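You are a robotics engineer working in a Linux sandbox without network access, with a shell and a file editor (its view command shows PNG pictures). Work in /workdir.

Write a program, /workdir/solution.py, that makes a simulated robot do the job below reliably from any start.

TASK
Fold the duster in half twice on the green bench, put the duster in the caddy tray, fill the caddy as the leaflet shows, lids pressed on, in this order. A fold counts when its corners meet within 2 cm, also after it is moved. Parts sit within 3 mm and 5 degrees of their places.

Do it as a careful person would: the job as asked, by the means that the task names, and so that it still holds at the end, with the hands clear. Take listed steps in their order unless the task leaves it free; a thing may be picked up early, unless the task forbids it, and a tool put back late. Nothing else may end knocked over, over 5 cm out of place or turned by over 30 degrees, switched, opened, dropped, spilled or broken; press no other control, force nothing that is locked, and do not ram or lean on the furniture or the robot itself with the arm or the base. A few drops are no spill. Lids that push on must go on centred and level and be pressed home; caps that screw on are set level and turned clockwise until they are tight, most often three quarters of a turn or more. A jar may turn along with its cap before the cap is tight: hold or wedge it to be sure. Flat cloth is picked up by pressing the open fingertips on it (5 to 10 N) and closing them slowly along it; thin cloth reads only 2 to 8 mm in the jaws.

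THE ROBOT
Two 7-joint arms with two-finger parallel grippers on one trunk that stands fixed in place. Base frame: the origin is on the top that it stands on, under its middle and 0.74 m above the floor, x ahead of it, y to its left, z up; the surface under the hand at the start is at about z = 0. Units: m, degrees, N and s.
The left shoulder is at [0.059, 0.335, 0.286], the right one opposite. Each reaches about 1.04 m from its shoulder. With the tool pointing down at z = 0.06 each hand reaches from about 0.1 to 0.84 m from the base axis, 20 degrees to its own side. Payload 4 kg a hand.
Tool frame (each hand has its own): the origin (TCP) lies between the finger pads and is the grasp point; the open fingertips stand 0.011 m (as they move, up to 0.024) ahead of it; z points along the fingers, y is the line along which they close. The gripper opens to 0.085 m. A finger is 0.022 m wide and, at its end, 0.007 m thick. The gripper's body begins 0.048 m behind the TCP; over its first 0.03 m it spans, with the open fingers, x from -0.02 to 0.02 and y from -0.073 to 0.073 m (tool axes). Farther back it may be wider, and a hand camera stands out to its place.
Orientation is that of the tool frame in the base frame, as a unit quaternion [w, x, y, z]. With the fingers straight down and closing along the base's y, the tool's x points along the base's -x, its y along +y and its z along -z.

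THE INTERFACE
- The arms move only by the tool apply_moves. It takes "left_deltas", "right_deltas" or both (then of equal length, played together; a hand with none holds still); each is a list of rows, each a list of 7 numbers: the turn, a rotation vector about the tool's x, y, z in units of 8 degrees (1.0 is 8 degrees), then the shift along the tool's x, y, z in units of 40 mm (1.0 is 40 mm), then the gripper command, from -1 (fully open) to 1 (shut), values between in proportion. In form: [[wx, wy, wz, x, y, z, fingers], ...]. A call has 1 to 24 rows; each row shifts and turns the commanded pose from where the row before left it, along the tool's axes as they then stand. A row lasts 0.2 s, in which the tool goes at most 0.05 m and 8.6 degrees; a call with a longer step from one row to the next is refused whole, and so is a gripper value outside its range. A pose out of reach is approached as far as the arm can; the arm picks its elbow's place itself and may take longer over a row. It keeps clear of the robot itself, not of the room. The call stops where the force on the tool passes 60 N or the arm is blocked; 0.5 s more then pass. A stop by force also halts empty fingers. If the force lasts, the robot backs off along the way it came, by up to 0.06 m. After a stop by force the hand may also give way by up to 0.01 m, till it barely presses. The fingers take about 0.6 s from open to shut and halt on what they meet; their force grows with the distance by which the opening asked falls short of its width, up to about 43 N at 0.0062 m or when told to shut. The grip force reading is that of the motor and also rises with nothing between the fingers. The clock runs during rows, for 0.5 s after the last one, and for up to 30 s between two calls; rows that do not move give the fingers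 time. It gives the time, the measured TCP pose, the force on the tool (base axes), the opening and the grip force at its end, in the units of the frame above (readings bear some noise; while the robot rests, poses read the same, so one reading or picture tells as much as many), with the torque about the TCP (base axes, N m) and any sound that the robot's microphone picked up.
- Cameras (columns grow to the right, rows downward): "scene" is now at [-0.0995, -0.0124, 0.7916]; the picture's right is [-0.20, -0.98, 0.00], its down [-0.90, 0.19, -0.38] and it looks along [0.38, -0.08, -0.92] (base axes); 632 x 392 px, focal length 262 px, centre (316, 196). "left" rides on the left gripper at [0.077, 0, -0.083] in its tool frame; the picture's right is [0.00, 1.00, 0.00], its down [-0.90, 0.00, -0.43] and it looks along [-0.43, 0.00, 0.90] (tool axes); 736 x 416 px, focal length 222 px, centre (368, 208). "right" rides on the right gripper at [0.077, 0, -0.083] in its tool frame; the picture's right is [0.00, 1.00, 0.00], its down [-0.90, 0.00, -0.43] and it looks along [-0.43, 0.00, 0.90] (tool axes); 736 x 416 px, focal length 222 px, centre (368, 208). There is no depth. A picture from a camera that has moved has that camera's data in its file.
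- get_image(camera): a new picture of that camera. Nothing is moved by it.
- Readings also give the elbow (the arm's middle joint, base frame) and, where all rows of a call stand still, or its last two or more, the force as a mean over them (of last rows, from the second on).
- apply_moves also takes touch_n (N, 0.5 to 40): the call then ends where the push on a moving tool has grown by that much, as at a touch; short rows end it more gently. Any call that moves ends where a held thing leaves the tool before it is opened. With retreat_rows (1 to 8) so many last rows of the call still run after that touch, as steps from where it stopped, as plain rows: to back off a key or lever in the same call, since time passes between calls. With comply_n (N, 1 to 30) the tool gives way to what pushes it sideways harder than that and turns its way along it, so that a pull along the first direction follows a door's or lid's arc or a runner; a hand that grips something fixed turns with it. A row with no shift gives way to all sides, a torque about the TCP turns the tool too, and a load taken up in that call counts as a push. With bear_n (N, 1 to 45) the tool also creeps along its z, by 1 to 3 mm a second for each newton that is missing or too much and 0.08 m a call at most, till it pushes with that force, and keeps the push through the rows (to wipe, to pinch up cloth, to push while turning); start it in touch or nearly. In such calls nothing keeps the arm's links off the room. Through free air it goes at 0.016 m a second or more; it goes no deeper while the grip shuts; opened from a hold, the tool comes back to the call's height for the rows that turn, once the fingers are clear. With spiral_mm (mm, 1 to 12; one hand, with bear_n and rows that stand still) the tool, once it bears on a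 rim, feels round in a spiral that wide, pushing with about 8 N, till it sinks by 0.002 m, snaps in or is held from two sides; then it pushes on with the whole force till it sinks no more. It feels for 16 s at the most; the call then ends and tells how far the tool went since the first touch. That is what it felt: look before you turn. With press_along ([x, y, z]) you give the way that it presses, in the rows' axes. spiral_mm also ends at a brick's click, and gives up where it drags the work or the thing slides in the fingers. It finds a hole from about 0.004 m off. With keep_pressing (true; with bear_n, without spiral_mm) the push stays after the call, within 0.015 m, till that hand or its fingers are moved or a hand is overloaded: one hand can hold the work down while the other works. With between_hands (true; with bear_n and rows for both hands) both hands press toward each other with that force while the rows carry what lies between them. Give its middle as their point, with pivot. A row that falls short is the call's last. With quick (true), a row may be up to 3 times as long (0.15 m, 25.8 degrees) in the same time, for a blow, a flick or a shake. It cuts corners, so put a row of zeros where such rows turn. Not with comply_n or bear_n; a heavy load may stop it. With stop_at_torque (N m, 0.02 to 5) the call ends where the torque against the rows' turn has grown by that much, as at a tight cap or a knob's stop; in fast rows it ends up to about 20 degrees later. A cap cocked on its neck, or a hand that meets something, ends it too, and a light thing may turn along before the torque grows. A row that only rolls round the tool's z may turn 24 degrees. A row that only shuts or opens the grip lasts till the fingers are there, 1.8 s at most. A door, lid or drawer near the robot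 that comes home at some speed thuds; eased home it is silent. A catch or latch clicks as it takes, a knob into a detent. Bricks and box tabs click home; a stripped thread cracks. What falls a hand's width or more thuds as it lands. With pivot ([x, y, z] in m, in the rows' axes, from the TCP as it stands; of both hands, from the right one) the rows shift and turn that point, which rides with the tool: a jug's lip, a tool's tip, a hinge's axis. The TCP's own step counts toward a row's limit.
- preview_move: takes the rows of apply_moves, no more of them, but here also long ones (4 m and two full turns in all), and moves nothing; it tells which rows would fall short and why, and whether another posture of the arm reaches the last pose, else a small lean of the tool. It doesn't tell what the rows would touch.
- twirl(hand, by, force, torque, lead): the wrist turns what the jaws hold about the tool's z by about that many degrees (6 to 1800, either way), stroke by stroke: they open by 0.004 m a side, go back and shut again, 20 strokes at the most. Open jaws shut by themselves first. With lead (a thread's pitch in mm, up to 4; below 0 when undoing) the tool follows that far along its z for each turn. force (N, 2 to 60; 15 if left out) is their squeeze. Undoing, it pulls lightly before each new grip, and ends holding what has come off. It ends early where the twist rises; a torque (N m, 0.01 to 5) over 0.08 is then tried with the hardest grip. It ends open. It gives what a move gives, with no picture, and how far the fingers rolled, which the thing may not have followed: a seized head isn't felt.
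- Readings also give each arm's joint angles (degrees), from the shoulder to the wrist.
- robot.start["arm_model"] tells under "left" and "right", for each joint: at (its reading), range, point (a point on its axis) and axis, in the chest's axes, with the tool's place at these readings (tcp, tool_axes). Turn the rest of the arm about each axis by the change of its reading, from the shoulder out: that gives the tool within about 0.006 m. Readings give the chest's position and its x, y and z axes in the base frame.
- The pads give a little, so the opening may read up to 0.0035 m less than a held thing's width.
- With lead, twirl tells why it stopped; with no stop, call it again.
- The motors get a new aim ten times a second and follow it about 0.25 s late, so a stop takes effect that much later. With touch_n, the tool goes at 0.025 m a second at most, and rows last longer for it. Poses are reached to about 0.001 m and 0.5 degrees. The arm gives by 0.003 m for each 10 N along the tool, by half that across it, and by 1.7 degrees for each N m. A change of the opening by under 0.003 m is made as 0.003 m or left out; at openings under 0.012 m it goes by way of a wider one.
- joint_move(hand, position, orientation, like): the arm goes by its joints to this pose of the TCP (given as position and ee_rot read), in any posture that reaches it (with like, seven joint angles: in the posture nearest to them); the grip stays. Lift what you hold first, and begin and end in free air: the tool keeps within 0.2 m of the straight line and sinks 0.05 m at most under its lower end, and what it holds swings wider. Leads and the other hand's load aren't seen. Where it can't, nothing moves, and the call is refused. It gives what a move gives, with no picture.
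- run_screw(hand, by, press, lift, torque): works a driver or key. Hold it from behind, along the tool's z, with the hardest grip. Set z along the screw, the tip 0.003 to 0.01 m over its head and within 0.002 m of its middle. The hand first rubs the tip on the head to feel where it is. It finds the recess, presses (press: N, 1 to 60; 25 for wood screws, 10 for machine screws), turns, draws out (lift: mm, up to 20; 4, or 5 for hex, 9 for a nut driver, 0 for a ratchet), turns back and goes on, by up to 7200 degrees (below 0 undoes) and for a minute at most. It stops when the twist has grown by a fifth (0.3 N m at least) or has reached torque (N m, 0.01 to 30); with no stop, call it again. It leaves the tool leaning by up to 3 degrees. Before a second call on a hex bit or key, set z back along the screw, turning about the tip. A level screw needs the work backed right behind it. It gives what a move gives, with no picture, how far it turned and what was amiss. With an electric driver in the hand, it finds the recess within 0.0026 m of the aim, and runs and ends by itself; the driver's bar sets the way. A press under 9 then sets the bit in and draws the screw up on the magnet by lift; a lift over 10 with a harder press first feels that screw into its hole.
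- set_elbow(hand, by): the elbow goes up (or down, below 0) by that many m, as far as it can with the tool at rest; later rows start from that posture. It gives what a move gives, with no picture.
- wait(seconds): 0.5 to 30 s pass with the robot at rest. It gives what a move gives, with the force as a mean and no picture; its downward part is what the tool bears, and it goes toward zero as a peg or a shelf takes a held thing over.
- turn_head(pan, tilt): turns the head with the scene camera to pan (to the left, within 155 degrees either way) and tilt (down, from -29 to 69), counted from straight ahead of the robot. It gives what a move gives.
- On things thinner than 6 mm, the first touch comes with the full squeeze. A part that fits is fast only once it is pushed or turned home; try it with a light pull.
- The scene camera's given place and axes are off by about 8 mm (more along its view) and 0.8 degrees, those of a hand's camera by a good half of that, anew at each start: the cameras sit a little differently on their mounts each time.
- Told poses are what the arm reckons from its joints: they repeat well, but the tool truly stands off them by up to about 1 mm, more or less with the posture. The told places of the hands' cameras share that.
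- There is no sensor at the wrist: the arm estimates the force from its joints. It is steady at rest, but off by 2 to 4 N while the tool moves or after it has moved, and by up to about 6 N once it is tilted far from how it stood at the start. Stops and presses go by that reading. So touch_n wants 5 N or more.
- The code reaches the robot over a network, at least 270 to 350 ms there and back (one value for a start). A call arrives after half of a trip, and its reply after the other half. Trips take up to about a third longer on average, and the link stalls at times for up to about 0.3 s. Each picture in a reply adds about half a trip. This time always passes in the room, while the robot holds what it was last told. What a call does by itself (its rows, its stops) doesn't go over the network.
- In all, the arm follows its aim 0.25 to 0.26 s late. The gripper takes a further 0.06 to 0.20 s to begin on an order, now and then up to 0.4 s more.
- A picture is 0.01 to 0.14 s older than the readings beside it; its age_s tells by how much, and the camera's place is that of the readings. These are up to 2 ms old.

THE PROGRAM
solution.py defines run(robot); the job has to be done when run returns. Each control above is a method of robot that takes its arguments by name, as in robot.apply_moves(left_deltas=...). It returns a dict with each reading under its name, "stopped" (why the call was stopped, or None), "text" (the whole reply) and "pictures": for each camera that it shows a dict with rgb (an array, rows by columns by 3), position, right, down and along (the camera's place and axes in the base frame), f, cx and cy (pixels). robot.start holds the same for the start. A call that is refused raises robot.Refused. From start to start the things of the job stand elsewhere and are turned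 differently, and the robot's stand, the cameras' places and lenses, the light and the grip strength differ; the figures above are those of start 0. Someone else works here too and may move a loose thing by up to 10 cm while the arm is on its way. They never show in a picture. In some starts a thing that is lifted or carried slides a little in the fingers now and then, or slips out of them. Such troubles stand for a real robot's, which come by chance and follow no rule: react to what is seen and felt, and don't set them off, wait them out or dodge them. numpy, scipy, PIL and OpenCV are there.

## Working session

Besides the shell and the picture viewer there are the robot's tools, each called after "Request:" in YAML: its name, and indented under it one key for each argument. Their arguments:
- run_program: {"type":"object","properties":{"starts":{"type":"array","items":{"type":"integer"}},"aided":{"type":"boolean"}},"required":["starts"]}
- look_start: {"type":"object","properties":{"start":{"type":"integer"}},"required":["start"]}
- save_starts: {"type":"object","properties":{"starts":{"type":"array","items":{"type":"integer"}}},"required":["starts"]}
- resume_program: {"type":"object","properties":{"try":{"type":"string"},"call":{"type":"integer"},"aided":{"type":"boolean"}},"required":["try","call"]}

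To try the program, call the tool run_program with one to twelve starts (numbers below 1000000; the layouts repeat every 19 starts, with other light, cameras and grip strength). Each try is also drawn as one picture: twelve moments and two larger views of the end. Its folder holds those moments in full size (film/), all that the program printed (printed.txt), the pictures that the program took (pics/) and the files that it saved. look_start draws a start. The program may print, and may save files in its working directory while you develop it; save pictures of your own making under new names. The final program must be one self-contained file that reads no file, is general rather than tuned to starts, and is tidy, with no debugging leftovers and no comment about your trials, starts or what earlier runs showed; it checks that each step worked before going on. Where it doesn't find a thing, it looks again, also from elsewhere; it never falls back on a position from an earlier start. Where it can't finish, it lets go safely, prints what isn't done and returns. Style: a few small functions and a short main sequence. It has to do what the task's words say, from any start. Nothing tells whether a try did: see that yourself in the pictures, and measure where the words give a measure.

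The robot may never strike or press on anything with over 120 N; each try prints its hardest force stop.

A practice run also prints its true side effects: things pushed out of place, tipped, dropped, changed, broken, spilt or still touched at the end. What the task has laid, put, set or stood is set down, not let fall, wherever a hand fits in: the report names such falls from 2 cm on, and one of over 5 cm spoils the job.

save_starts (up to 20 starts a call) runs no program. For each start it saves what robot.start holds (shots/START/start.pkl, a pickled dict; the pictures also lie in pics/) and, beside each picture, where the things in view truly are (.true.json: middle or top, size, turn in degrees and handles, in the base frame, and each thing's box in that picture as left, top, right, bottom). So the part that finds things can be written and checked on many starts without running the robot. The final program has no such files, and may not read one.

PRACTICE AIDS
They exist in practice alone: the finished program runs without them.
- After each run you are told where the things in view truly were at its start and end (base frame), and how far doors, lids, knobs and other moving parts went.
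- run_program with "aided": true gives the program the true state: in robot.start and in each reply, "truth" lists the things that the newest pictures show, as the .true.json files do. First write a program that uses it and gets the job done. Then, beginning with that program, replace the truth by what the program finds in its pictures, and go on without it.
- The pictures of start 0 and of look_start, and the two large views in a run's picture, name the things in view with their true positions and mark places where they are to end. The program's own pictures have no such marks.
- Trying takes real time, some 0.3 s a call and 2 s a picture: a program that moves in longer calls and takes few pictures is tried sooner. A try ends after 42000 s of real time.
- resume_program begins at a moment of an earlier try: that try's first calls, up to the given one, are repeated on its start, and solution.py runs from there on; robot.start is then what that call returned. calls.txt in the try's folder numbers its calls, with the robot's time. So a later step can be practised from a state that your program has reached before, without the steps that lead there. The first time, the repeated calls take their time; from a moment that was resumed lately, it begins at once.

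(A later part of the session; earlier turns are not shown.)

```bash
cd /workdir && cat > /tmp/e3.py <<'EOF'
import sys; sys.path.insert(0,'/workdir/dev')
from ed import *
sub('55_parts',
'''        taken = [other.middle(other.frame) for other in rig.parts if other.frame is not None and frame is not home]
        apart = 0.008 if quality > 0.45 else 0.027
        log('    cand', part.name, mm(part.middle(frame)), round(angle_between(frame[:3, 2], Z)), round(quality, 2)) if EX.get('cand') else 0
        if part.frame is None and quality > 0.25 and all(norm(part.middle(frame) - middle) > apart for middle in taken):
''','''        taken = [(other.middle(other.frame), 0.006 if quality > 0.35 and other.seated(rig.room.caddy) else 0.027)
                 for other in rig.parts if other.frame is not None and frame is not home]
        if part.frame is None and quality > 0.25 and all(norm(part.middle(frame) - middle) > room for middle, room in taken):
''')
sub('30_rig',
'''        self.room, self.parts, self.heard = None, [], []
''','''        self.refused = []                                   # postures that the robot would not go to
        self.room, self.parts, self.heard = None, [], []
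''',
'''        for start, end in ((0.15, 0.15), (0.15, 0), (0, 0.15), (0.25, 0.15)):
            trace, slack = self.follow(hand, q, rough_rows([here, raised(here, start)])[0], 0.012)
            goals = self.traces(hand, rough_rows([raised(frames[0], end), *frames])[0], ignore)[0][:, 0]
            if (slack[0] > 0 or start == 0) and (swings := self.swing_route(hand, trace[0, -1], goals)):
                return [raised(here, start)], swings, [raised(frames[0], end), frames[0]]
        return None
''','''        up, over = raised(here, 0.15), raised(frames[0], 0.15)
        for before, after in (([up, self.in_the_open(up)], [self.in_the_open(over), over]),
                              ([up], [over]), ([up], []), ([here], [over]), ([raised(here, 0.25)], [over])):
            trace, slack = self.follow(hand, q, rough_rows([here, *before])[0], 0.012)
            goals = self.traces(hand, rough_rows([*after, frames[0], *frames])[0], ignore)[0][:, 0]
            if len(goals) and len(after) > 1:
                goals = goals[self.follow(hand, goals, rough_rows(after)[0], 0.012)[1] > 0]
            if (slack[0] > 0 or before[0] is here) and (swings := self.swing_route(hand, trace[0, -1], goals)):
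                return before, swings, [*after, frames[0]]
        return None

    def in_the_open(self, frame):
        """A pose drawn back from the nook between the leaflet and the walls, where the arm has no room to swing."""
        x, y, _ = frame[:3, 3] - self.room.board[:3, 3]
        return shifted(frame, (-0.02 - x, max(-0.3 - y, 0), 0)) if x > 0.08 and y < -0.2 else frame
''',
'''        if len(goals) == 0:
            return None
        arm, rng = self.arms[hand], np.random.default_rng(1)
''','''        if not (goals := [goal for goal in goals if all(norm(goal - other) > 0.3 for other in self.refused)]):
            return None
        arm, rng = self.arms[hand], np.random.default_rng(1 + len(self.refused))
''',
'''        except self.robot.Refused as refusal:
''','''        except self.robot.Refused as refusal:
            self.refused.append(goal)
''')
EOF
python3 /tmp/e3.py; grep -n "def rough_rows" -A8 src/10_geom.py; grep -n "def spaced" -A22 src/10_geom.py; grep -n "def raised" -A4 src/10_geom.py;  time python3 dev/t_518.py
```

```text
116:def rough_rows(*paths):
117-    """Paths cut finely enough to plan with."""
118-    return spaced([np.array([p[0], *p]) for p in paths], 0.15, 50, ease=False)
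119-
120-
98:def spaced(frames, speed, spin, ease=True):
99-    """Cut a path of poses per hand into rows of 0.2 s that all hands play together."""
100-    legs = [np.maximum(norm(np.diff(f[:, :3, 3], axis=0)) / speed, np.degrees(Rotation.from_matrix(
101-        np.swapaxes(f[:-1, :3, :3], 1, 2) @ f[1:, :3, :3]).magnitude()) / spin) for f in frames]
102-    times = np.r_[0, np.cumsum(np.max(legs, axis=0) + 1e-5)]
103-    count = int(np.ceil(times[-1] / 0.2 * (4 / 3 if ease else 1)))
104-    middle = np.arange(count) + 0.5
105-    pace = np.minimum(1, np.minimum(middle, count - middle) * 4 / count) if ease else np.ones(count)
106-    when = np.minimum(np.r_[0, np.cumsum(pace)] / pace.sum() * times[-1], times[-1])
107-    paths = []
108-    for f in frames:
109-        path = np.tile(np.eye(4), (count + 1, 1, 1))
110-        path[:, :3, :3] = Slerp(times, Rotation.from_matrix(f[:, :3, :3]))(when).as_matrix()
111-        path[:, :3, 3] = np.transpose([np.interp(when, times, f[:, k, 3]) for k in range(3)])
112-        paths.append(path)
113-    return paths
114-
115-
116-def rough_rows(*paths):
117-    """Paths cut finely enough to plan with."""
118-    return spaced([np.array([p[0], *p]) for p in paths], 0.15, 50, ease=False)
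119-
120-
56:def raised(frame, height):
57-    return shifted(frame, Z * max(height - frame[2, 3], 0))
58-
59-
60-def spun(degrees, axis=Z):
  look
  look
  JM [  24.   17.   58.  118.   -8.   64. -141.] -> [-67.  29. -33. 102.   3.  63. 125.] [ 0.36 -0.55  0.18] room [0.116 0.113 0.09 ] 0.09 own 0.123 t 13.0
  look
  look
  look
  JM [-20.   8. -27. 126.   5.  47. -10.] -> [   2.   22.   40.  112.  -18.   52. -133.] [ 0.4  -0.51  0.17] room [0.133 0.108 0.105] 0.105 own 0.177 t 6.5
  look
  look
plan 1
  JM [  16.   18.   41.  117.  -16.   50. -146.] -> [  6.  30.  45. 107.  66. -15. -47.] [ 0.65 -0.65  0.29] room [0.107 0.075 0.082] 0.061 own 0.179 t 5.4
  JM [  6.  30.  45. 107.  66. -15. -47.] -> [ -5.  41.  49.  96. 147. -80.  52.] [ 0.39 -0.51  0.15] room [0.082 0.056 0.05 ] 0.03 own 0.195 t 5.4
  look
  JM [ 44.  31.  56. 107. 154. -67.  22.] -> [ 41.  12.  46. 120.  75.  -5. -56.] [ 0.62 -0.34  0.31] room [0.081 0.046 0.069] 0.038 own 0.183 t 4.5
  JM [ 41.  12.  46. 120.  75.  -5. -56.] -> [ 33.  15.  53. 119.  33.  29. -98.] [ 0.46 -0.56  0.26] room [0.069 0.082 0.113] 0.066 own 0.261 t 2.8
  JM [ 33.  15.  53. 119.  33.  29. -98.] -> [  26.   18.   61.  118.  -10.   64. -140.] [ 0.31 -0.46  0.2 ] room [0.113 0.114 0.116] 0.113 own 0.123 t 2.8
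  look
  JM [  26.   18.   61.  118.  -10.   64. -140.] -> [-67.  29. -33. 102.   3.  63. 125.] [ 0.36 -0.55  0.18] room [0.116 0.112 0.09 ] 0.09 own 0.123 t 12.9
  look
  look
  look
  JM [-20.   8. -27. 126.   5.  47. -10.] -> [   2.   22.   40.  112.  -18.   52. -133.] [ 0.4  -0.51  0.17] room [0.133 0.108 0.105] 0.105 own 0.177 t 6.5
  look
  look
plan 1
  JM [  16.   18.   41.  117.  -16.   50. -146.] -> [  6.  30.  45. 107.  66. -15. -47.] [ 0.65 -0.65  0.29] room [0.107 0.075 0.082] 0.061 own 0.179 t 5.4
  JM [  6.  30.  45. 107.  66. -15. -47.] -> [ -5.  41.  49.  96. 147. -80.  52.] [ 0.39 -0.51  0.15] room [0.082 0.056 0.05 ] 0.03 own 0.195 t 5.4
[-175. -126. -175.    2. -175. -117. -175.] [175. 126. 175. 145. 175. 117. 175.]
real	0m25.975s
user	0m25.898s
sys	0m0.053s
```

```bash
cd /workdir && cat src/80_cloth_see.py | sed -n 1,252p
```

```text
# ---------------------------------------------------------------- seeing the duster

SIDE = 0.292
CELL = 0.001


@dataclass
class Corner:
    """A corner of the duster's outline, with the directions of the two sides that leave it."""
    point: np.ndarray
    sides: np.ndarray
    hemmed: bool = False

    def sides_by(self, direction):
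        """Its sides, first the hem that runs more nearly in this direction."""
        return self.sides[np.argsort(-self.sides @ direction)] if self.hemmed else self.sides


def redness(rgb):
    """How much of the hem's colour there is; nothing for any mix of yellow and green."""
    return rgb @ np.float32([1.67, -2.4, 1.15]) / (rgb[..., 0] + 0.15)


def meeting(points, directions):
    """The points at which two lines come closest to each other."""
    along = np.linalg.lstsq(directions.T * [1, -1], points[1] - points[0], rcond=None)[0]
    return points + along[:, None] * directions


def right_angles(picture):
    """The places at which two straight hems meet squarely, as if they lay a little above the bench."""
    hem = (redness(cv2.GaussianBlur(picture.rgb, (0, 0), 0.7)) > 0.25) & (picture.free > 0)
    for ring in cv2.findContours(hem.astype(np.uint8), cv2.RETR_LIST, cv2.CHAIN_APPROX_NONE)[0]:
        ring = picture.on_level(ring[:, 0], 0.03)
        middles, ends = (np.array([np.roll(ring, k, axis=0), np.roll(ring, -k, axis=0)]) - ring for k in (12, 24))
        spread, straight = angle_between(*ends), angle_between(middles, ends).max(axis=0) < 14
        tips = (spread == ndimage.minimum_filter1d(spread, 25, mode="wrap")) & (np.cross(*ends)[:, 2] < 0)
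        for i in np.flatnonzero(tips & straight & (np.abs(spread - 82) < 36)):
            yield Corner(ring[i], unit(ends[:, i]), True)


def raised_corners(pictures):
    """The true corners of the duster that any two of these pictures show standing clear of the bench."""
    sightings = [(picture.camera[:3, 3], corner) for picture in pictures for corner in right_angles(picture)]
    for (eye, a), (other_eye, b) in itertools.combinations(sightings, 2):
        tips = meeting(np.array([eye, other_eye]), np.array([a.point - eye, b.point - other_eye]))
        if norm(tips[0] - tips[1]) < 0.003 and 0.015 < tips[0, 2] < 0.08 and angle_between(a.sides, b.sides).max() < 30:
            yield Corner(tips.mean(axis=0), unit(a.sides + b.sides), True)


class TopView:
    """The duster seen from straight above. What is not at the given height shifts between pictures and drops out."""

    def __init__(self, pictures, middle, reach=0.3, height=0.002, within=lambda points: True):
        steps = np.arange(-reach, reach, CELL)
        self.origin = level(middle, height) - [reach, reach, 0]
        grid = level(middle, height) + np.stack(np.meshgrid(steps, steps, [0], indexing="ij"), -1)[:, :, 0]
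        pixels = [p.project(grid) for p in pictures]
        seen = np.array([grown(p.free, -2)[p.cells(px)] for p, px in zip(pictures, pixels)])
        rgb = np.array([sample(cv2.GaussianBlur(p.rgb, (0, 0), 0.5), px) for p, px in zip(pictures, pixels)])
        warmth = np.where(seen, (np.maximum(rgb[..., 0], 1.22 * rgb[..., 1]) + 0.04) / (rgb[..., 2] + 0.04), 9).min(axis=0)
        beside = ndimage.minimum_filter(cv2.blur(warmth, (5, 5)), 13)
        warm = (warmth > np.minimum(1.15 + 0.72 * beside, 2.45)) & grown(grown(warmth > 2.45, -2), 7) & seen.any(axis=0)
        found = blobs(grown(grown(warm & within(grid), -1), 1), 600)
        if not found:
            raise Trouble("the duster is not in view")
        self.mask = ndimage.binary_fill_holes(grown(grown(found[0], 4), -4))
        self.whole = np.pad(seen.any(axis=0)[3:-3, 3:-3], 3)[grown(self.mask, 3)].all()
        self.seen = seen.any(axis=0)
        self.flat_hem = np.where(seen, redness(rgb), 1).min(axis=0)
        self.any_hem = np.where(seen, redness(rgb), 0).max(axis=0)
        self.light = np.where(seen, rgb[..., 1] / np.median(rgb[:, self.mask, 1], axis=1)[:, None, None], 9).min(axis=0)
        self.middle = self.points(np.argwhere(self.mask)).mean(axis=0)
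        self.area = self.mask.sum() * (CELL / SIDE) ** 2    # as a share of the flat duster's
        self.heaped, self.open = self.area < 0.35, self.area > 0.6
        ring = max(cv2.findContours(self.mask.astype(np.uint8), cv2.RETR_EXTERNAL, cv2.CHAIN_APPROX_NONE)[0], key=len)
        ring = ndimage.gaussian_filter1d(self.points(ring[:, 0, ::-1]), 1.5, axis=0, mode="wrap")
        run = np.r_[0, np.cumsum(norm(np.diff(ring, axis=0)))]
        self.outline = np.transpose([np.interp(np.arange(0, run[-1], CELL), run, column) for column in ring.T])

    def points(self, cells):
        return self.origin + np.c_[cells * CELL, np.zeros(len(cells))]

    def at(self, image, points):
        return sample(image, (points - self.origin)[..., 1::-1] / CELL)

    def corner(self, i, near, far):
        """Where the outline's stretches from near to far cells before and after its point i meet."""
        ends = self.outline[(i + np.array([[near, far], [-near, -far]])) % len(self.outline)]
        sides = unit(ends[:, 1] - ends[:, 0])
        return Corner(meeting(ends[:, 0], sides)[0], sides)

    def corner_towards(self, direction):
        return self.corner(np.argmax(self.outline @ direction), 14, 45)

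    @cached_property
    def corners(self):
        """The outline's right-angled corners. A hemmed one is a true corner of the cloth that lies flat on the bench."""
        steps = unit(self.outline - np.roll(self.outline, 12, axis=0))
        bend = np.cross(steps, np.roll(steps, -12, axis=0))[:, 2]
        corners = []
        for i in np.flatnonzero((bend > 0.75) & (bend == ndimage.maximum_filter1d(bend, 25, mode="wrap"))):
            corner = self.corner(i, 5, 19)
            along, depth = np.meshgrid(np.arange(0.005, 0.02, 0.002), np.arange(0.001, 0.006, 0.001))
            hem = [self.at(self.flat_hem, corner.point + along[..., None] * a + depth[..., None] * b).max(axis=0).mean()
                   for a, b in (corner.sides, corner.sides[::-1])]
            hemmed = self.hemmed_at(corner.point) if self.open else min(hem) > max(0.22, 0.65 * max(hem))
            if abs(angle_between(*corner.sides) - 95) < 18 and norm(corner.point - self.outline[i]) < 0.006:
                corners.append(replace(corner, hemmed=hemmed))
        return corners

    @cached_property
    def quad(self):
        """Where four straight sides fitted to the outline meet: near right, near left, far left and far right."""
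        centre, _, angle = cv2.minAreaRect(np.float32(self.outline[:, :2] / CELL))
        local = ((self.outline - level(centre) * CELL) @ turn(Z, (angle + 45) % 90 - 45))[:, :2]
        local /= local.max(axis=0)
        lines = []
        for k, sign in ((1, -1), (0, -1), (1, 1), (0, 1)):
            side = self.outline[(sign * local[:, k] > np.abs(local[:, 1 - k])) & (np.abs(local[:, 1 - k]) < 0.85)]
            dx, dy, x, y = cv2.fitLine(np.float32(side[:, :2] / CELL), cv2.DIST_HUBER, 0, 0.01, 0.01).ravel()
            lines.append(np.cross((x, y, 1), (dx, dy, 0)))
        meetings = np.cross(lines, np.roll(lines, -1, axis=0))
        return meetings / meetings[:, 2:] * [CELL, CELL, 0]

    @property
    def size(self):
        """The lengths of the near, left, far and right side."""
        return norm(np.roll(self.quad, -1, axis=0) - self.quad)

    @property
    def skew(self):
        """By how much the diagonals differ."""
        return np.ptp(norm(self.quad[:2] - self.quad[2:]))

    @property
    def waviness(self):
        """How far the outline strays from the straight sides, away from the corners."""
        ends = np.roll(self.quad, -1, axis=0)
        off = np.abs(np.cross(unit(ends - self.quad), self.outline[:, None] - ends)[..., 2]).min(axis=1)
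        return off[norm(self.outline[:, None] - self.quad).min(axis=1) > 0.03].max(initial=0)

    @cached_property
    def hem_depth(self):
        """How far inside the outline a hem lies at most."""
        depth = ndimage.distance_transform_edt(self.mask)[self.any_hem > 0.25]
        return np.sort(np.r_[np.zeros(20), depth])[-20] * CELL

    @cached_property
    def rim(self):
        """For each millimetre of the outline its outward normal, and whether it shows a hem."""
        normals = np.cross(unit(np.roll(self.outline, -4, axis=0) - np.roll(self.outline, 4, axis=0)), Z)
        hem = np.max([self.at(self.any_hem, self.outline - inset * normals) for inset in np.arange(-0.002, 0.008, 0.001)], axis=0)
        return normals, hem > 0.2

    def hemmed_at(self, point):
        return np.roll(self.rim[1], 19 - np.argmin(norm(self.outline - point)))[:39].mean() > 0.88

    def folds(self):
        """The normals of those parts of the outline that show no hem."""
        return self.rim[0][~self.rim[1]]

    def slack(self, corner):
        """By how much the distances from a corner to the other true corners fall short of those in a flat duster."""
        spans = np.array([norm(other.point - corner.point) for other in self.corners if other.hemmed and other is not corner])
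        return np.maximum(SIDE * np.sqrt(1 + (spans > 1.1 * SIDE)) - spans, 0).sum() * corner.hemmed

    @property
    def flaws(self):
        """2 if a corner is missing, 1 if the duster is only creased or pulled out of square, 0 if it lies quite flat."""
        return 2 if sum(corner.hemmed for corner in self.corners) < 4 else int(self.area < 0.988 or self.skew > 0.005)

    @property
    def tucked_under(self):
        """Whether the duster lies open, with folds in its outline but no flap on top."""
        return bool(self.open and self.hem_depth < 0.02 and len(self.folds()) > 25)

    def tucks(self):
        """For each corner that lies under the open duster: the nearest point of its fold, the way out, and the fold's length."""
        seen = np.array([c.point for c in self.corners if c.hemmed])
        if not self.open or self.hem_depth > 0.02 or len(seen) < 2:
            return
        quarters = np.round([(bearing(p - self.middle) - bearing(seen[0] - self.middle)) / 90 for p in seen]).astype(int) % 4
        square = np.array([heading(90 * k) for k in range(4)]) * SIDE / np.sqrt(2)
        model, found = square[quarters] - square[quarters].mean(axis=0), seen - seen.mean(axis=0)
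        square = square @ turn(Z, bearing((np.sum(model * found), np.cross(model, found)[:, 2].sum()))).T
        places = square + (seen - square[quarters]).mean(axis=0)
        if norm(places[quarters] - seen).max() < 0.02:
            for k in set(range(4)) - set(quarters):
                fold = self.outline[np.argmin(norm(self.outline - places[k]))]
                if 0.005 < norm(places[k] - fold) < 0.045:
                    yield fold, unit(places[k] - fold + 0.05 * square[k]), CELL * np.sum(norm(self.outline[~self.rim[1]] - fold) < 0.03)

    def hem_ends(self):
        """Where straight stretches of hem begin along the outline, as if the cloth had corners there."""
        normals, hemmed = self.rim
        for sign in (1, -1):
            ahead = (np.arange(len(hemmed))[:, None] + sign * np.arange(40)) % len(hemmed)
            outward = unit(normals[ahead].sum(axis=1))
            straight = (hemmed[ahead] & (angle_between(normals[ahead], outward[:, None]) < 35)).mean(axis=1) > 0.85
            for i in np.flatnonzero(straight & ~np.roll(straight, sign)):
                for j in ahead[i, [16, 36]]:
                    yield Corner(self.outline[j], np.array([sign * np.cross(Z, outward[j]), -outward[j]]))

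    def one_hem(self, a, b):
        """Whether the outline runs as one hem, fairly straight, between these two of its points."""
        i, j = sorted(np.argmin(norm(self.outline - point)) for point in (a, b))
        between = min(self.rim[1][i:j], np.r_[self.rim[1][j:], self.rim[1][:i]], key=len)
        return between.mean() > 0.8 and norm(a - b) > 0.85 * CELL * len(between)

    def plain(self, corner, along, inward):
        """Whether the cloth shows no other edge or fold where a pinch beside a corner would take it."""
        depths = np.arange(0.014, 0.07, 0.002)[:, None]
        patch = corner.point + depths * inward + np.arange(0.014, 0.03, 0.002)[:, None, None] * along
        beyond = corner.point + depths * inward - (0.005 + 0.25 * depths) * along
        shading = self.at(self.light, patch).mean(axis=0)
        return (self.at(self.mask, patch).min() > 0.5 and self.at(self.any_hem, patch).max() < 0.25
                and np.abs(shading[3:] - shading[:-3]).max() < 0.07 and not (corner.hemmed and self.at(self.mask, beyond).any()))

    def flat_from(self, edge, sides):
        """Whether a whole edge lies flat, and the sides that leave it in these directions do so to beyond their middles."""
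        along, inward, steps = unit(edge[1] - edge[0]), unit(sides.sum(axis=0)), np.linspace(0, 1, 60)[:, None]

        def border(image, inset):
            a, b = edge + inset * (inward + [along, -along])
            return self.at(image, np.concatenate([a + 0.165 * steps * sides[0], b + 0.165 * steps * sides[1], a + steps * (b - a)]))

        hem = np.max([border(self.any_hem, inset) for inset in np.arange(-0.003, 0.009, 0.001)], axis=0)
        shading = self.at(self.light, edge[0] + steps * (edge[1] - edge[0]) + np.arange(0.012, 0.11, 0.002)[:, None, None] * inward)
        return (abs(norm(edge[1] - edge[0]) - SIDE) < 0.012 and np.abs(angle_between(sides, along) - 90).max() < 7
                and border(self.mask, 0.008).min() > 0.5 > border(self.mask, -0.008).max() and np.mean(hem > 0.2) > 0.92
                and np.median(np.abs(shading[3:] - shading[:-3]).max(axis=0)) < 0.14)

    @cached_property
    def middle_line(self):
        """The ends of the line for the first fold, if one half of the duster lies flat; else None."""
        for edge, other in (self.quad[[[2, 3], [1, 0]]], self.quad[[[1, 0], [2, 3]]]):
            if self.flat_from(edge, unit(other - edge)):
                return edge + SIDE / 2 * unit(other - edge)
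        return None

    @cached_property
    def layers(self):
        """2 or 4 if the duster lies neatly folded once or twice; else None."""
        for layers, sizes in ((2, (1, 1, 2, 2)), (4, (1, 1, 1, 1))):
            if (self.waviness < 0.012 and self.hem_depth < 0.02
                    and np.abs(np.sort(self.size) - np.multiply(sizes, SIDE / 2) - 0.005).max() < 0.012):
                return layers
        return None
```

```bash
cd /workdir/dev && cat > useq.py <<'EOF'
# useq.py RUN_startS cols : top views of all overviews of an unaided run
from unrun import *
ns['log']=lambda *a:0
def overviews(R):
    F=R.files['left'][2:]; M=[json.load(open(f[:-3]+'json')) for f in F]; k=0
    while k<len(F)-1:
        if min(M[k]['position'][2],M[k+1]['position'][2])>.33 and R.num(F[k+1])-R.num(F[k])<5:
            P=[R.pic(F[k]),R.pic(F[k+1])]; mid=level((R.T['left'][:3,3]))*[1,0,0]+[.025,0,0]+Y*((P[0].camera@inv(CAM))[1,3]+(P[1].camera@inv(CAM))[1,3])/2
            try:
                V=TopView(P,mid); V=TopView(P,V.middle)
                if in_tray(R.rig,V.middle): V=TopView(P,V.middle,height=.022,within=lambda p:in_tray(R.rig,p))
                yield R.num(F[k]),V,P
            except Trouble: pass
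            k+=2
        else: k+=1
def top(V,P,r=.2,n=200):
    st=np.linspace(r,-r,n); g=V.middle+np.stack(np.meshgrid(st,st,[0],indexing='ij'),-1)[:,:,0]
    ims=[sample(p.rgb,p.project(g)) for p in P]; fr=P[0].free[P[0].cells(P[0].project(g))]>0
    return np.ascontiguousarray((np.where(fr[...,None],ims[0],ims[1])*190).clip(0,255).astype(np.uint8)[...,::-1])
if __name__=='__main__':
    T=[]; cols=int(sys.argv[1]); only=os.environ.get('ONLY')
    for run in sys.argv[2:]:
        R=Run(run)
        for n,V,P in overviews(R):
            try: L=V.layers
            except Exception: L='x'
            if only and not L: continue
            im=top(V,P,.17 if only else .2,1500//cols); cv2.putText(im,f'{run[-3:]}:{n} {V.area:.2f} L{L or ""}',(2,12),0,.42,(255,255,255),1); T.append(im)
            if L: print(run,n,L,mm(V.size),'wav',mm([V.waviness,V.hem_depth]))
    T+=[T[0]*0]*(-len(T)%cols); cv2.imwrite('/workdir/v/a.png',np.vstack([np.hstack(T[i:i+cols]) for i in range(0,len(T),cols)]))
EOF
time python3 useq.py 10 110_start514
```

```text
110_start514 418 2 [293,149,296,148] wav [1,4]
110_start514 509 2 [150,288,145,286] wav [7,15]
110_start514 515 2 [150,288,145,287] wav [7,15]
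110_start514 639 2 [156,294,143,294] wav [8,9]
110_start514 644 2 [156,294,142,294] wav [8,8]
110_start514 942 2 [296,146,298,147] wav [2,7]
110_start514 992 2 [143,292,144,294] wav [2,13]
110_start514 998 2 [143,292,144,295] wav [2,13]
real	0m17.222s
user	0m17.052s
sys	0m0.689s
```

View /workdir/v/a.png

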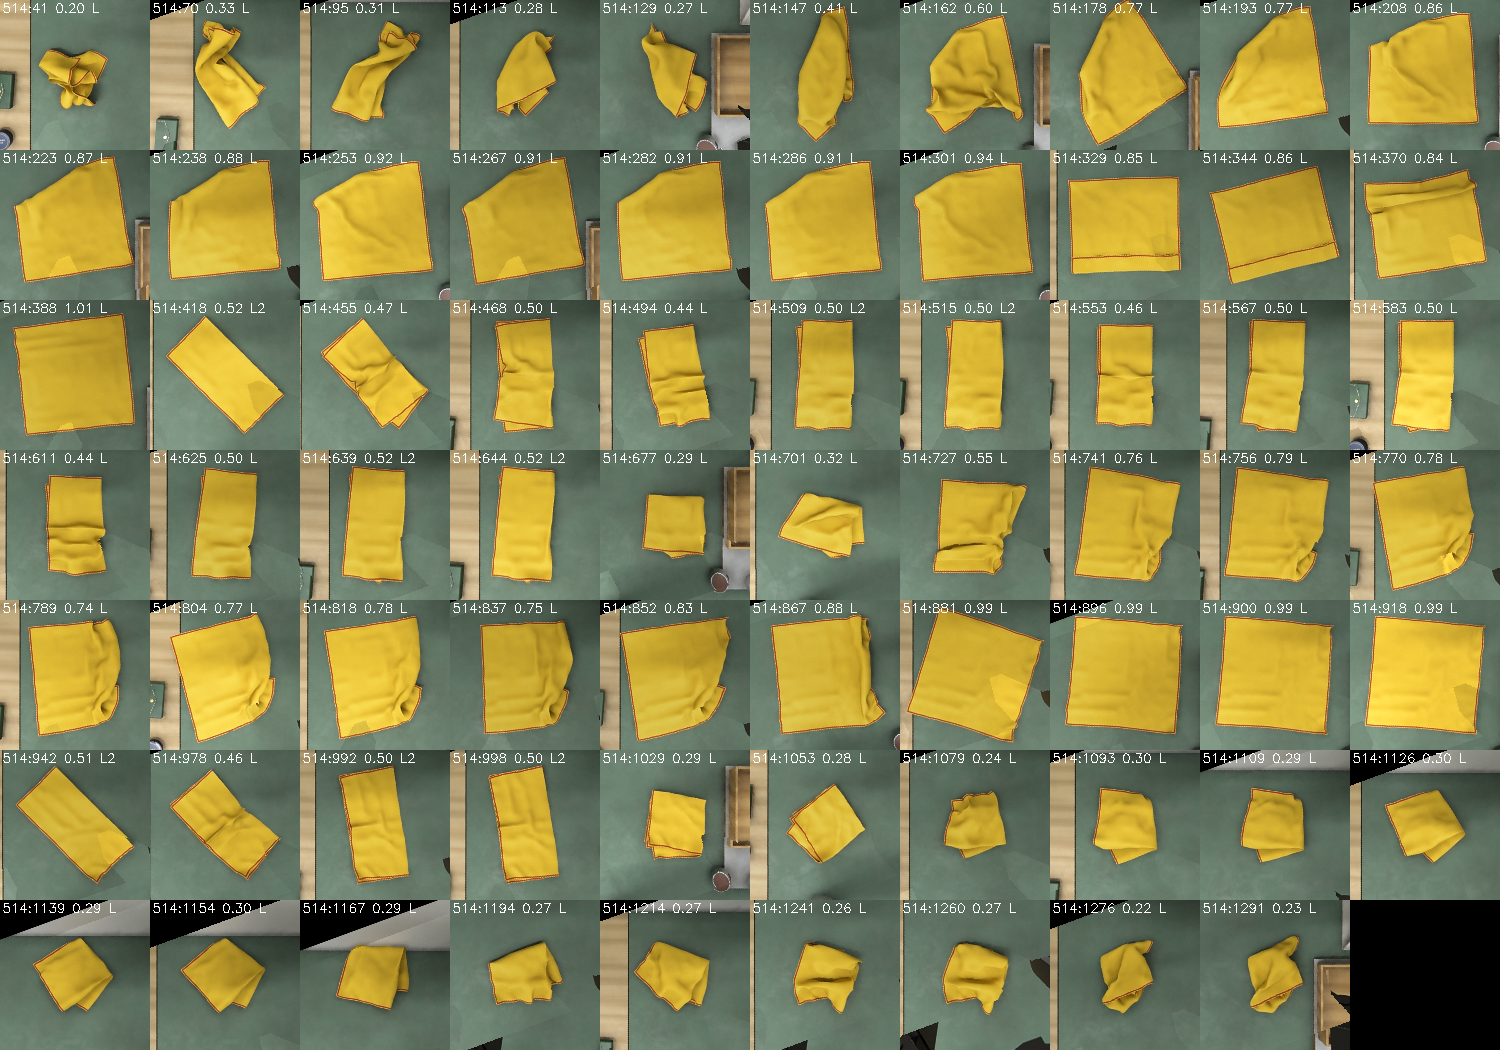

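```bash
cd /workdir && python3 - <<'EOF'
import glob,re
for d in sorted(glob.glob('runs/10[6-9]_start*')):
    try: L=open(d+'/log.txt').read().splitlines()
    except: continue
    out=[];f1=None
    for i,l in enumerate(L):
        m=re.search(r'shut \d+ \[\(([\d.]+), \d+\), \(([\d.]+), \d+\)\]',l)
        if m: f1=[round(float(x)*1e4) for x in m.groups()]
        if 'ACT G' in l: out.append(f'{f1}G'+l.split('ACT G')[1])
        if re.search(r'ACT .*=',l): a=l.split('ACT')[1].strip()
        if '# lifted' in l:
            w=re.search(r'lifted \d+ (\[.*?\])',l).group(1); u=list(map(int,re.search(r'u \[(.*?)\]',l).group(1).split(','))); u.sort()
            out.append(f'{f1 if not out else ""}{a}{w}d{u[1]-u[0]},{u[3]-u[2]}')
    print(d[5:],' '.join(out).replace(', ',','))
EOF
```

```text
106_start494 [23,29]G[45,44,31]
106_start495 [24,19]G[45,36,29]
106_start496 [24,24]G[45,48,36]
106_start498 [24,24]G[45,43,43]
106_start501 [23,20]G[45,36,33]
106_start503 [23,20]G[45,43,52]
106_start504 [24,24]G[45,43,32]
106_start506 [23,23]G[45,39,60]
106_start508 [23,20]G[45,40,56]
106_start510 [24,32]G[45,36,41]
106_start511 [24,24]G[45,56,44]
106_start512 [24,27]G[45,35,32]
107_start228 [51,48]lo=60,zz=8.5[39,36]d0,1 lo=40,zz=6[51,33]d3,1 lo=39,f=5[48,33]d2,13
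107_start234 [25,19]lo=40,zz=6[40,31]d0,12 lo=60,zz=4.5[40,56]d0,8
107_start236 [25,19]lo=39,f=5[53,43]d2,14 lo=60,zz=4.5[99,28]d3,16 lo=60,zz=8.5[31,59]d1,15 lo=40,zz=6[37,53]d1,11
107_start238 [23,20]lo=40,zz=6[40,26]d2,1 lo=39,f=5[40,26]d2,2
107_start241 [23,23]lo=32,zz=6[63,48]d0,1 lo=60,zz=8.5[40,32]d1,2
107_start242 [24,24]lo=60,zz=8.5[35,59]d1,1 lo=60,zz=4.5[40,59]d3,1 lo=39,f=5[64,53]d2,1 lo=32,zz=6[44,55]d0,0
107_start247 [28,28]lo=32,zz=6[48,48]d3,2 lo=60,zz=8.5[48,41]d0,2
107_start253 [24,24]lo=39,f=5[44,31]d1,15 lo=32,zz=6[95,31]d4,17 lo=60,zz=8.5[95,44]d3,19 lo=40,zz=6[99,44]d2,18
107_start255 [25,19]lo=32,zz=6[47,40]d0,3 lo=60,zz=4.5[40,28]d2,2 lo=40,zz=6[40,31]d0,3 lo=39,f=5[99,31]d0,9
107_start257 [23,23]lo=60,zz=8.5[52,32]d2,2 lo=40,zz=6[40,52]d3,10 lo=39,f=5[43,43]d4,17 lo=32,zz=6[101,29]d2,15
107_start260 [24,24]lo=39,f=5[51,31]d2,11 lo=32,zz=6[99,31]d1,16 lo=60,zz=8.5[95,31]d2,19 lo=40,zz=6[95,31]d4,18
107_start261 [25,20]lo=40,zz=6[47,27]d4,2 lo=39,f=5[45,32]d2,0 lo=32,zz=6[35,55]d2,2 lo=60,zz=8.5[55,47]d1,1
108_start228 [48,24]G[85,45,36]
108_start238 [23,20]G[85,40,53]
108_start241 
108_start247 [28,24]G[85,48,32]
108_start253 [44,24]G[85,41,61]
108_start257 
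108_start260 
108_start261 [27,27]G[85,35,45]
109_start234 [25,19]lo=34,zz=9[40,31]d1,5 lo=60,zz=10[37,59]d1,3 lo=60,zz=11.5[31,43]d2,2 lo=60,zz=13[37,53]d0,1
109_start236 [25,37]lo=34,zz=9[53,28]d1,4 lo=60,zz=10[37,28]d0,4 lo=60,zz=11.5[37,53]d1,3 lo=60,zz=13[31,40]d1,4
109_start238 [23,20]lo=60,zz=10[40,50]d2,2 lo=60,zz=11.5[36,26]d1,2 lo=34,zz=9[43,40]d1,0 lo=60,zz=13[33,26]d2,2
109_start242 [24,24]lo=60,zz=11.5[40,55]d0,2 lo=34,zz=9[53,35]d1,2 lo=60,zz=10[33,59]d1,3 lo=60,zz=13[40,48]d1,3
109_start247 [24,24]lo=60,zz=10[48,32]d0,2 lo=60,zz=11.5[28,48]d1,3
109_start253 [24,24]lo=60,zz=10[41,31]d1,4 lo=60,zz=11.5[44,31]d0,6 lo=34,zz=9[48,54]d0,4 lo=60,zz=13[20,44]d9,13
109_start255 [25,19]lo=60,zz=11.5[47,47]d1,4 lo=34,zz=9[40,28]d0,2 lo=60,zz=10[59,56]d2,2 lo=60,zz=13[37,28]d1,3
109_start257 [23,20]lo=34,zz=9[43,40]d0,0 lo=60,zz=10[32,29]d1,11
109_start261 [25,20]lo=60,zz=11.5[35,27]d14,12 lo=34,zz=9[40,60]d2,4 lo=60,zz=10[35,47]d3,3 lo=60,zz=13[27,45]d2,4
109_start272 [24,24]lo=60,zz=11.5[40,36]d0,2 lo=34,zz=9[44,32]d0,2 lo=60,zz=10[40,32]d0,4 lo=60,zz=13[36,36]d2,4
109_start274 [41,24]lo=34,zz=9[41,32]d0,5 lo=60,zz=10[43,56]d2,2 lo=60,zz=11.5[36,56]d1,4 lo=60,zz=13[36,56]d1,2
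109_start280 [24,29]lo=60,zz=10[48,48]d1,1 lo=60,zz=11.5[48,33]d0,1 lo=34,zz=9[40,33]d1,2 lo=60,zz=13[53,33]d0,3
```

```bash
cd /workdir && python3 - <<'EOF'
import glob,os
def show(s,ns):
    d=f'runs/110_start{s}'
    C=[l.split() for l in open(d+'/calls.txt') if l[0].isdigit()]
    P=sorted(int(os.path.basename(f).split('_')[0]) for f in glob.glob(d+'/pics/*.png') if '/000_' not in f)
    G=[i for i,c in enumerate(C) if c[3]=='get_image']
    P=P[len(P)-len(G):]
    for n in ns:
        i=G[P.index(n)]
        print(s,n,' '.join(f"{C[k][3][0]}{float(C[k][1])-float(C[k-1][1]):.1f}"+(' '.join(C[k][4:])[:60]) for k in range(i,i+42)),C[i][:2])
    print(len(P),len(G))
show(514,[418,942,644])
EOF
head -3 runs/110_start514/calls.txt; ls runs/110_start514/pics/*.png | xargs -n1 basename | sort -n | awk -F_ '$1>415&&$1<460||$1>940&&$1<980' | tr '\n' ' '; ls runs/110_start514/film
```

```text
514 418 g0.3 a2.0 g0.4 a2.1 j6.3 a1.1 j6.1 a1.1 g0.3 a1.7 a2.1 a2.3 a9.4 a1.1 a1.8 a1.4 a2.0 a32.4 a1.1 a1.5 a1.1 a36.8 a1.1 a1.8 a1.1 a18.1 a1.0 a2.1 a2.1 a6.4 a2.1 g0.3 a4.9 a1.6 a4.9 g0.4 a2.0 g0.3 a2.0 a3.4 g0.3 a1.2 ['372', '809.7']
514 942 g0.3 a2.1 g0.3 a2.1 j4.8 a1.0 j6.1 a1.1 g0.3 a1.6 a2.1 a2.2 a5.4 a1.1 a1.8 a1.3 a2.0 a37.0 a1.0 a1.4 a1.1 a37.0 a1.1 a1.6 a1.0 a46.3 a1.1 a2.0 a2.1 a6.6 a2.1 g0.3 a5.1 a2.2 a4.8 g0.3 a2.3 g0.3 a2.2 a3.2 g0.3 a1.2 ['881', '2095.5']
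514 644 g0.4 a2.0 g0.3 a2.0 j4.2 j3.9 a1.1 j7.8 j7.6 a1.1 g0.3 a1.6 a2.1 a2.2 a10.2 a1.1 a1.8 a1.2 a2.1 a36.8 a1.1 a1.8 a5.7 a2.1 a5.3 a2.1 a3.2 a5.7 a1.5 a1.6 a4.9 g0.3 a2.2 g0.3 a2.6 g0.4 a1.4 g0.4 a1.5 g0.5 a1.9 a1.7 ['590', '1463.7']
224 224
1 0.2 s get_image
2 1.3 s get_image
3 4.0 s apply_moves
418_left.png 420_left.png 426_left.png 451_scene.png 455_left.png 457_left.png 942_left.png 944_left.png 950_left.png 974_scene.png 978_left.png 00_0s.png
01_63s.png
02_163s.png
03_263s.png
04_418s.png
05_644s.png
06_1013s.png
07_1263s.png
08_1564s.png
09_1926s.png
10_2657s.png
11_3010s.png
```

```bash
cd /workdir && python3 - <<'EOF'
import glob,os
for d in sorted(glob.glob('runs/110_start*'))+sorted(glob.glob('runs/10[68]_start*')):
    C=[l.split() for l in open(d+'/calls.txt') if l[0].isdigit()]
    dt=[0]+[float(C[k][1])-float(C[k-1][1]) for k in range(1,len(C))]
    K=''.join(c[3][0] for c in C)
    import re
    for m in re.finditer('jag(a{18,})',K):
        i=m.start(1)
        print(d[5:],len(m.group(1)),' '.join(f'{x:.1f}' for x in dt[i:i+13]))
EOF
```

```text
110_start513 20 1.4 2.2 2.2 5.4 1.0 1.9 1.2 2.1 36.6 1.0 1.8 5.6 1.0
110_start514 22 1.7 2.1 2.3 9.4 1.1 1.8 1.4 2.0 32.4 1.1 1.5 1.1 36.8
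110_start514 22 1.6 2.0 2.4 8.7 1.1 1.9 1.3 2.1 36.8 1.2 1.4 1.1 46.2
110_start514 20 1.6 2.1 2.2 10.2 1.1 1.8 1.2 2.1 36.8 1.1 1.8 5.7 2.1
110_start514 22 1.6 2.1 2.2 5.4 1.1 1.8 1.3 2.0 37.0 1.0 1.4 1.1 37.0
110_start514 20 1.6 2.2 2.2 8.8 1.0 2.4 1.4 2.0 36.9 1.0 1.9 5.7 2.2
110_start515 20 1.4 2.1 2.3 4.9 1.1 1.8 1.3 2.1 36.9 1.2 1.9 5.7 1.5
110_start516 20 1.7 2.1 2.4 10.3 1.1 1.9 1.3 2.1 41.5 1.2 1.9 5.6 1.7
110_start517 20 1.6 2.1 2.3 5.4 1.0 2.0 1.2 2.1 22.6 1.1 2.0 5.6 1.5
110_start518 20 1.6 2.0 2.3 4.4 1.0 1.8 1.6 2.0 36.6 1.0 2.0 5.6 1.4
110_start519 20 1.6 2.1 2.2 8.7 1.0 1.9 1.2 2.0 36.8 1.1 1.8 5.7 1.4
110_start520 20 1.5 2.0 2.5 5.5 1.1 1.9 1.3 2.2 32.1 1.2 1.8 5.7 1.1
110_start521 20 1.6 2.0 2.3 8.9 1.2 1.9 1.2 2.1 36.6 1.1 1.8 5.7 1.5
110_start522 20 1.6 2.0 2.2 5.4 1.1 1.8 1.2 2.1 28.0 1.1 2.0 5.6 1.7
110_start523 20 1.7 2.1 2.3 14.4 1.0 1.9 1.3 2.0 41.7 1.1 2.0 5.7 1.4
110_start524 20 1.6 2.1 2.2 8.6 1.0 1.8 1.3 2.0 36.8 1.0 1.8 5.8 1.6
```

```bash
cd /workdir/dev && ONLY=1 python3 useq.py 6 110_start51{3,5,6,7,8,9} 110_start52{0,1} | cut -c8-; cat exp_res.py | head -30; cat notes.py | head -60
```

```text
rt513 124 2 [146,293,150,295] wav [1,4]
rt513 158 4 [149,153,146,149] wav [1,6]
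rt513 178 4 [152,157,148,147] wav [2,9]
rt515 127 2 [150,295,147,294] wav [1,4]
rt515 160 4 [150,152,145,150] wav [1,5]
rt515 180 4 [153,158,148,147] wav [1,9]
rt516 173 2 [148,294,149,295] wav [1,4]
rt516 207 4 [149,155,148,151] wav [2,7]
rt516 228 4 [159,158,148,146] wav [3,17]
rt517 158 2 [294,149,294,146] wav [1,4]
rt517 192 4 [151,152,146,150] wav [1,6]
rt517 212 4 [151,155,147,146] wav [2,9]
rt518 184 2 [295,149,296,147] wav [1,4]
rt518 216 4 [151,153,147,150] wav [1,7]
rt518 236 4 [152,157,148,151] wav [2,10]
rt519 141 2 [294,149,294,148] wav [1,4]
rt519 175 4 [148,152,146,150] wav [1,5]
rt519 195 4 [154,157,145,147] wav [3,9]
rt520 142 2 [294,149,295,149] wav [1,4]
rt520 175 4 [148,153,146,150] wav [1,6]
rt520 195 4 [151,155,148,153] wav [3,10]
rt521 146 2 [149,296,149,294] wav [1,6]
rt521 179 4 [150,152,147,152] wav [1,4]
rt521 199 4 [155,157,149,148] wav [1,10]
import os,re,glob
def resumed(robot,src):
    """rig for a resumed try"""
    st0=pickle.load(open(f'/workdir/runs/{src}/calls.pkl','rb'))[2]; robot.start.update(arm_model=st0['arm_model'])
    rig=Rig(Spy(robot)); rig.robot.get_image(camera='scene')
    c=level(true_things(rig,'care caddy')[0]['centre']); L=true_things(rig,'caddy leaflet')[0]['centre'][1]-c[1]; rig.room=Room(pose(c),pose(c),(L-.225,L+.225))
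    text=open(f'/workdir/runs/{src}/log.txt').read()
    for h in HANDS:
        v=np.array(eval(re.search(r'calibrate '+h+r' (\[.*?\])',text)[1]))/1000
        shot=rig.robot.get_image(camera=h)['pictures'][h]
        rig.mount[h]=pose(apply(rig.tool(h),CAMERA)-shot['position']),nudge(v[3:])
    rig.robot.get_image(camera='left')
    return rig,level(true_things(rig,'duster')[0]['centre'])
def guarded(f):
    def run(robot):
        try: f(robot)
        except SystemExit: pass
        except Exception:
            import traceback; log('CRASH',traceback.format_exc())
    return run
STARTS={0: [0.4246, 0.1769, 0.2967], 1: [0.4418, 0.1262, 0.2593], 2: [0.4563, 0.056, 0.2677], 3: [0.4394, 0.1358, 0.2863], 4: [0.4511, 0.089, 0.2742], 5: [0.4522, 0.0832, 0.3067], 6: [0.3758, 0.0249, 0.2672], 7: [0.4154, 0.1979, 0.2984], 8: [0.3738, 0.0318, 0.3255], 9: [0.4453, 0.1134, 0.2506], 10: [0.5443, 0.2646, 0.2614], 11: [0.4461, 0.1124, 0.2299], 12: [0.5435, 0.009, 0.3041], 13: [0.4335, 0.1531, 0.2801], 14: [0.5361, 0.0898, 0.2304], 15: [0.3685, 0.0771, 0.3325], 16: [0.4225, 0.181, 0.3017], 17: [0.4461, 0.1124, 0.2301], 18: [0.5351, 0.0937, 0.2929]}
def which(rig): return min(STARTS,key=lambda s:norm(np.subtract(STARTS[s],rig.robot.start['left_position'])))
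def mm(a): return str(np.round(np.array(a)*1000).astype(int).tolist()).replace(', ',',')
def tc(rig):
    t=true_things(rig,'duster') if rig.robot.truth else None
    return (np.array(t[0]['own_corners']),t[0]) if t else (None,None)
def cnote(rig,tag,hands,cam='left'):
    if not rig.robot.truth: return
    rig.robot.get_image(camera=cam); C,t=tc(rig)
    if C is None: return
    log('   ',tag,rig.robot.n,[rig.width(h) for h in hands],mm(C-tips_of(rig,list(hands))[0]*[1,1,0]))
def vnote(rig,view):
    C,t=tc(rig); s=''; layers=view.layers
    if C is not None:
        D=norm(C[:,None]-C); s=f"open {t['lies_open']} "
        if layers==2: s+='GAP '+mm([np.sort(D[i])[1] for i in (1,3)])+' z'+mm(C[:,2])
        elif layers==4 or D.max()<.08: s+='GAP '+mm(D.max())+' '+mm(C-C[2]*[1,1,0])
        elif t['lies_open']>.8: s+=f'D{norm(C[0]-C[2])*1000:.0f}/{norm(C[1]-C[3])*1000:.0f} q{np.ptp(norm(view.quad[:2]-view.quad[2:]))*1000:.0f} a{view.area:.3f} off '+mm([norm((C-q)[:,:2]).min() for q in view.quad])+' z'+mm(C[:,2])+' '+''.join('h' if c.hemmed else '-' for c in view.corners)
        else: s+=' '.join(f"{np.argmin(norm(C-c.point))}{'h' if c.hemmed else '-'}{norm(C-c.point).min()*1000:.0f}" for c in view.corners)
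    log('VIEW',rig.robot.n,'t',round(rig.robot.t),'L',layers,mm(view.middle[:2]-[0,rig.room.board[1,3]]),*([mm(view.size),'w',mm(view.waviness),'hem',mm(view.hem_depth)] if view.waviness<.03 else []),s)
def truth_of(rig,part,m):
    T=rig.robot.truth or []; T=T['things'] if isinstance(T,dict) else T
    T=[t for t in T if t['name'].split()[-1]==part.name.split()[-1] and t['name'].split()[0] in('small','polish','shine') and ('bottle' not in part.name or part.name in t['name'])]
    return min(T,key=lambda t:norm(m-t['centre'])) if T else None
def note(rig,tag,part,frame,q,ref):
    m=part.middle(frame); T=truth_of(rig,part,m)
    log(' ',tag,rig.robot.n,'q',round(q,2),'d',((m-part.middle(ref))*1000).round(1),'ang',round(angle_between(frame[:3,2],ref[:3,2]),1),*(['true-est',((T['centre']-m)*1000).round(1),'tilt',T['tilt']] if T else []))
def xnote(rig):
    if not rig.robot.truth: return log('DONE',round(rig.robot.t))
    rig.robot.get_image(camera='scene'); T=rig.robot.truth; c=np.array([t for t in T if t['name']=='care caddy'][0]['centre']); out=[]
    for p in rig.parts:
        g=level(c)+p.middle(p.home); t=truth_of(rig,p,g); out.append(f"{norm(g-t['centre'])*1000:.0f}/{t['tilt']}" if t else '?')
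    C,t=tc(rig); log('DONE',round(rig.robot.t),*out,*(['gap',mm(norm(C[:,None]-C).max()),mm(np.subtract(t['centre'],c))] if t else []))
def pnote(rig,part):
    if not rig.robot.truth: return
    if part.frame is None: return log('  est none',part.name)
    m=part.middle(part.frame); T=truth_of(rig,part,m)
    log('  est',part.name,mm(m-rig.room.board[:3,3]),'tilt',round(angle_between(part.frame[:3,2],Z)),'dir',round(bearing(part.frame[:3,2])),*(['true-est',mm(T['centre']-m),T['tilt'],T['yaw']] if T else []))
def lower_middle(self, middle, inward):
    """The middle of the doubled duster's lower layer along its open edge. Where that layer juts out, the hems look wider."""
    depths, offset = np.arange(-0.012, 0.023, 0.0005), 0
    for along in np.outer([1, -1], np.cross(Z, inward)):
        lines = middle + np.outer(SIDE / 2 - depths, along) + np.arange(0.014, 0.04, 0.002)[:, None, None] * inward
        hem = self.at(self.any_hem + self.flat_hem, lines).mean(axis=0).clip(0.201) - 0.2
        offset += along * (np.average(depths, weights=hem) + 0.0005 * self.at(self.mask, lines).mean(axis=0).sum())
    return middle + np.clip(offset, -0.004, 0.004)
def hem_distances(picture, tips):
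    """How far off the nearest hems lie to either side of the left one of two pinches. A pinch that takes too much of a layer draws its hem in."""
    along, steps = unit(level(tips[0] - tips[1])), np.arange(0.08, 0.16, 0.001)
    starts = level(tips[0], 0.004) - np.arange(0, 0.02, 0.004)[:, None, None] * along
    strips = np.array([starts + np.outer(side * steps, np.cross(along, Z)) for side in (1, -1)])
    hem = redness(sample(picture.rgb, picture.project(strips))) > 0.25
    return np.median(steps[hem.argmax(axis=-1)], axis=1)
```

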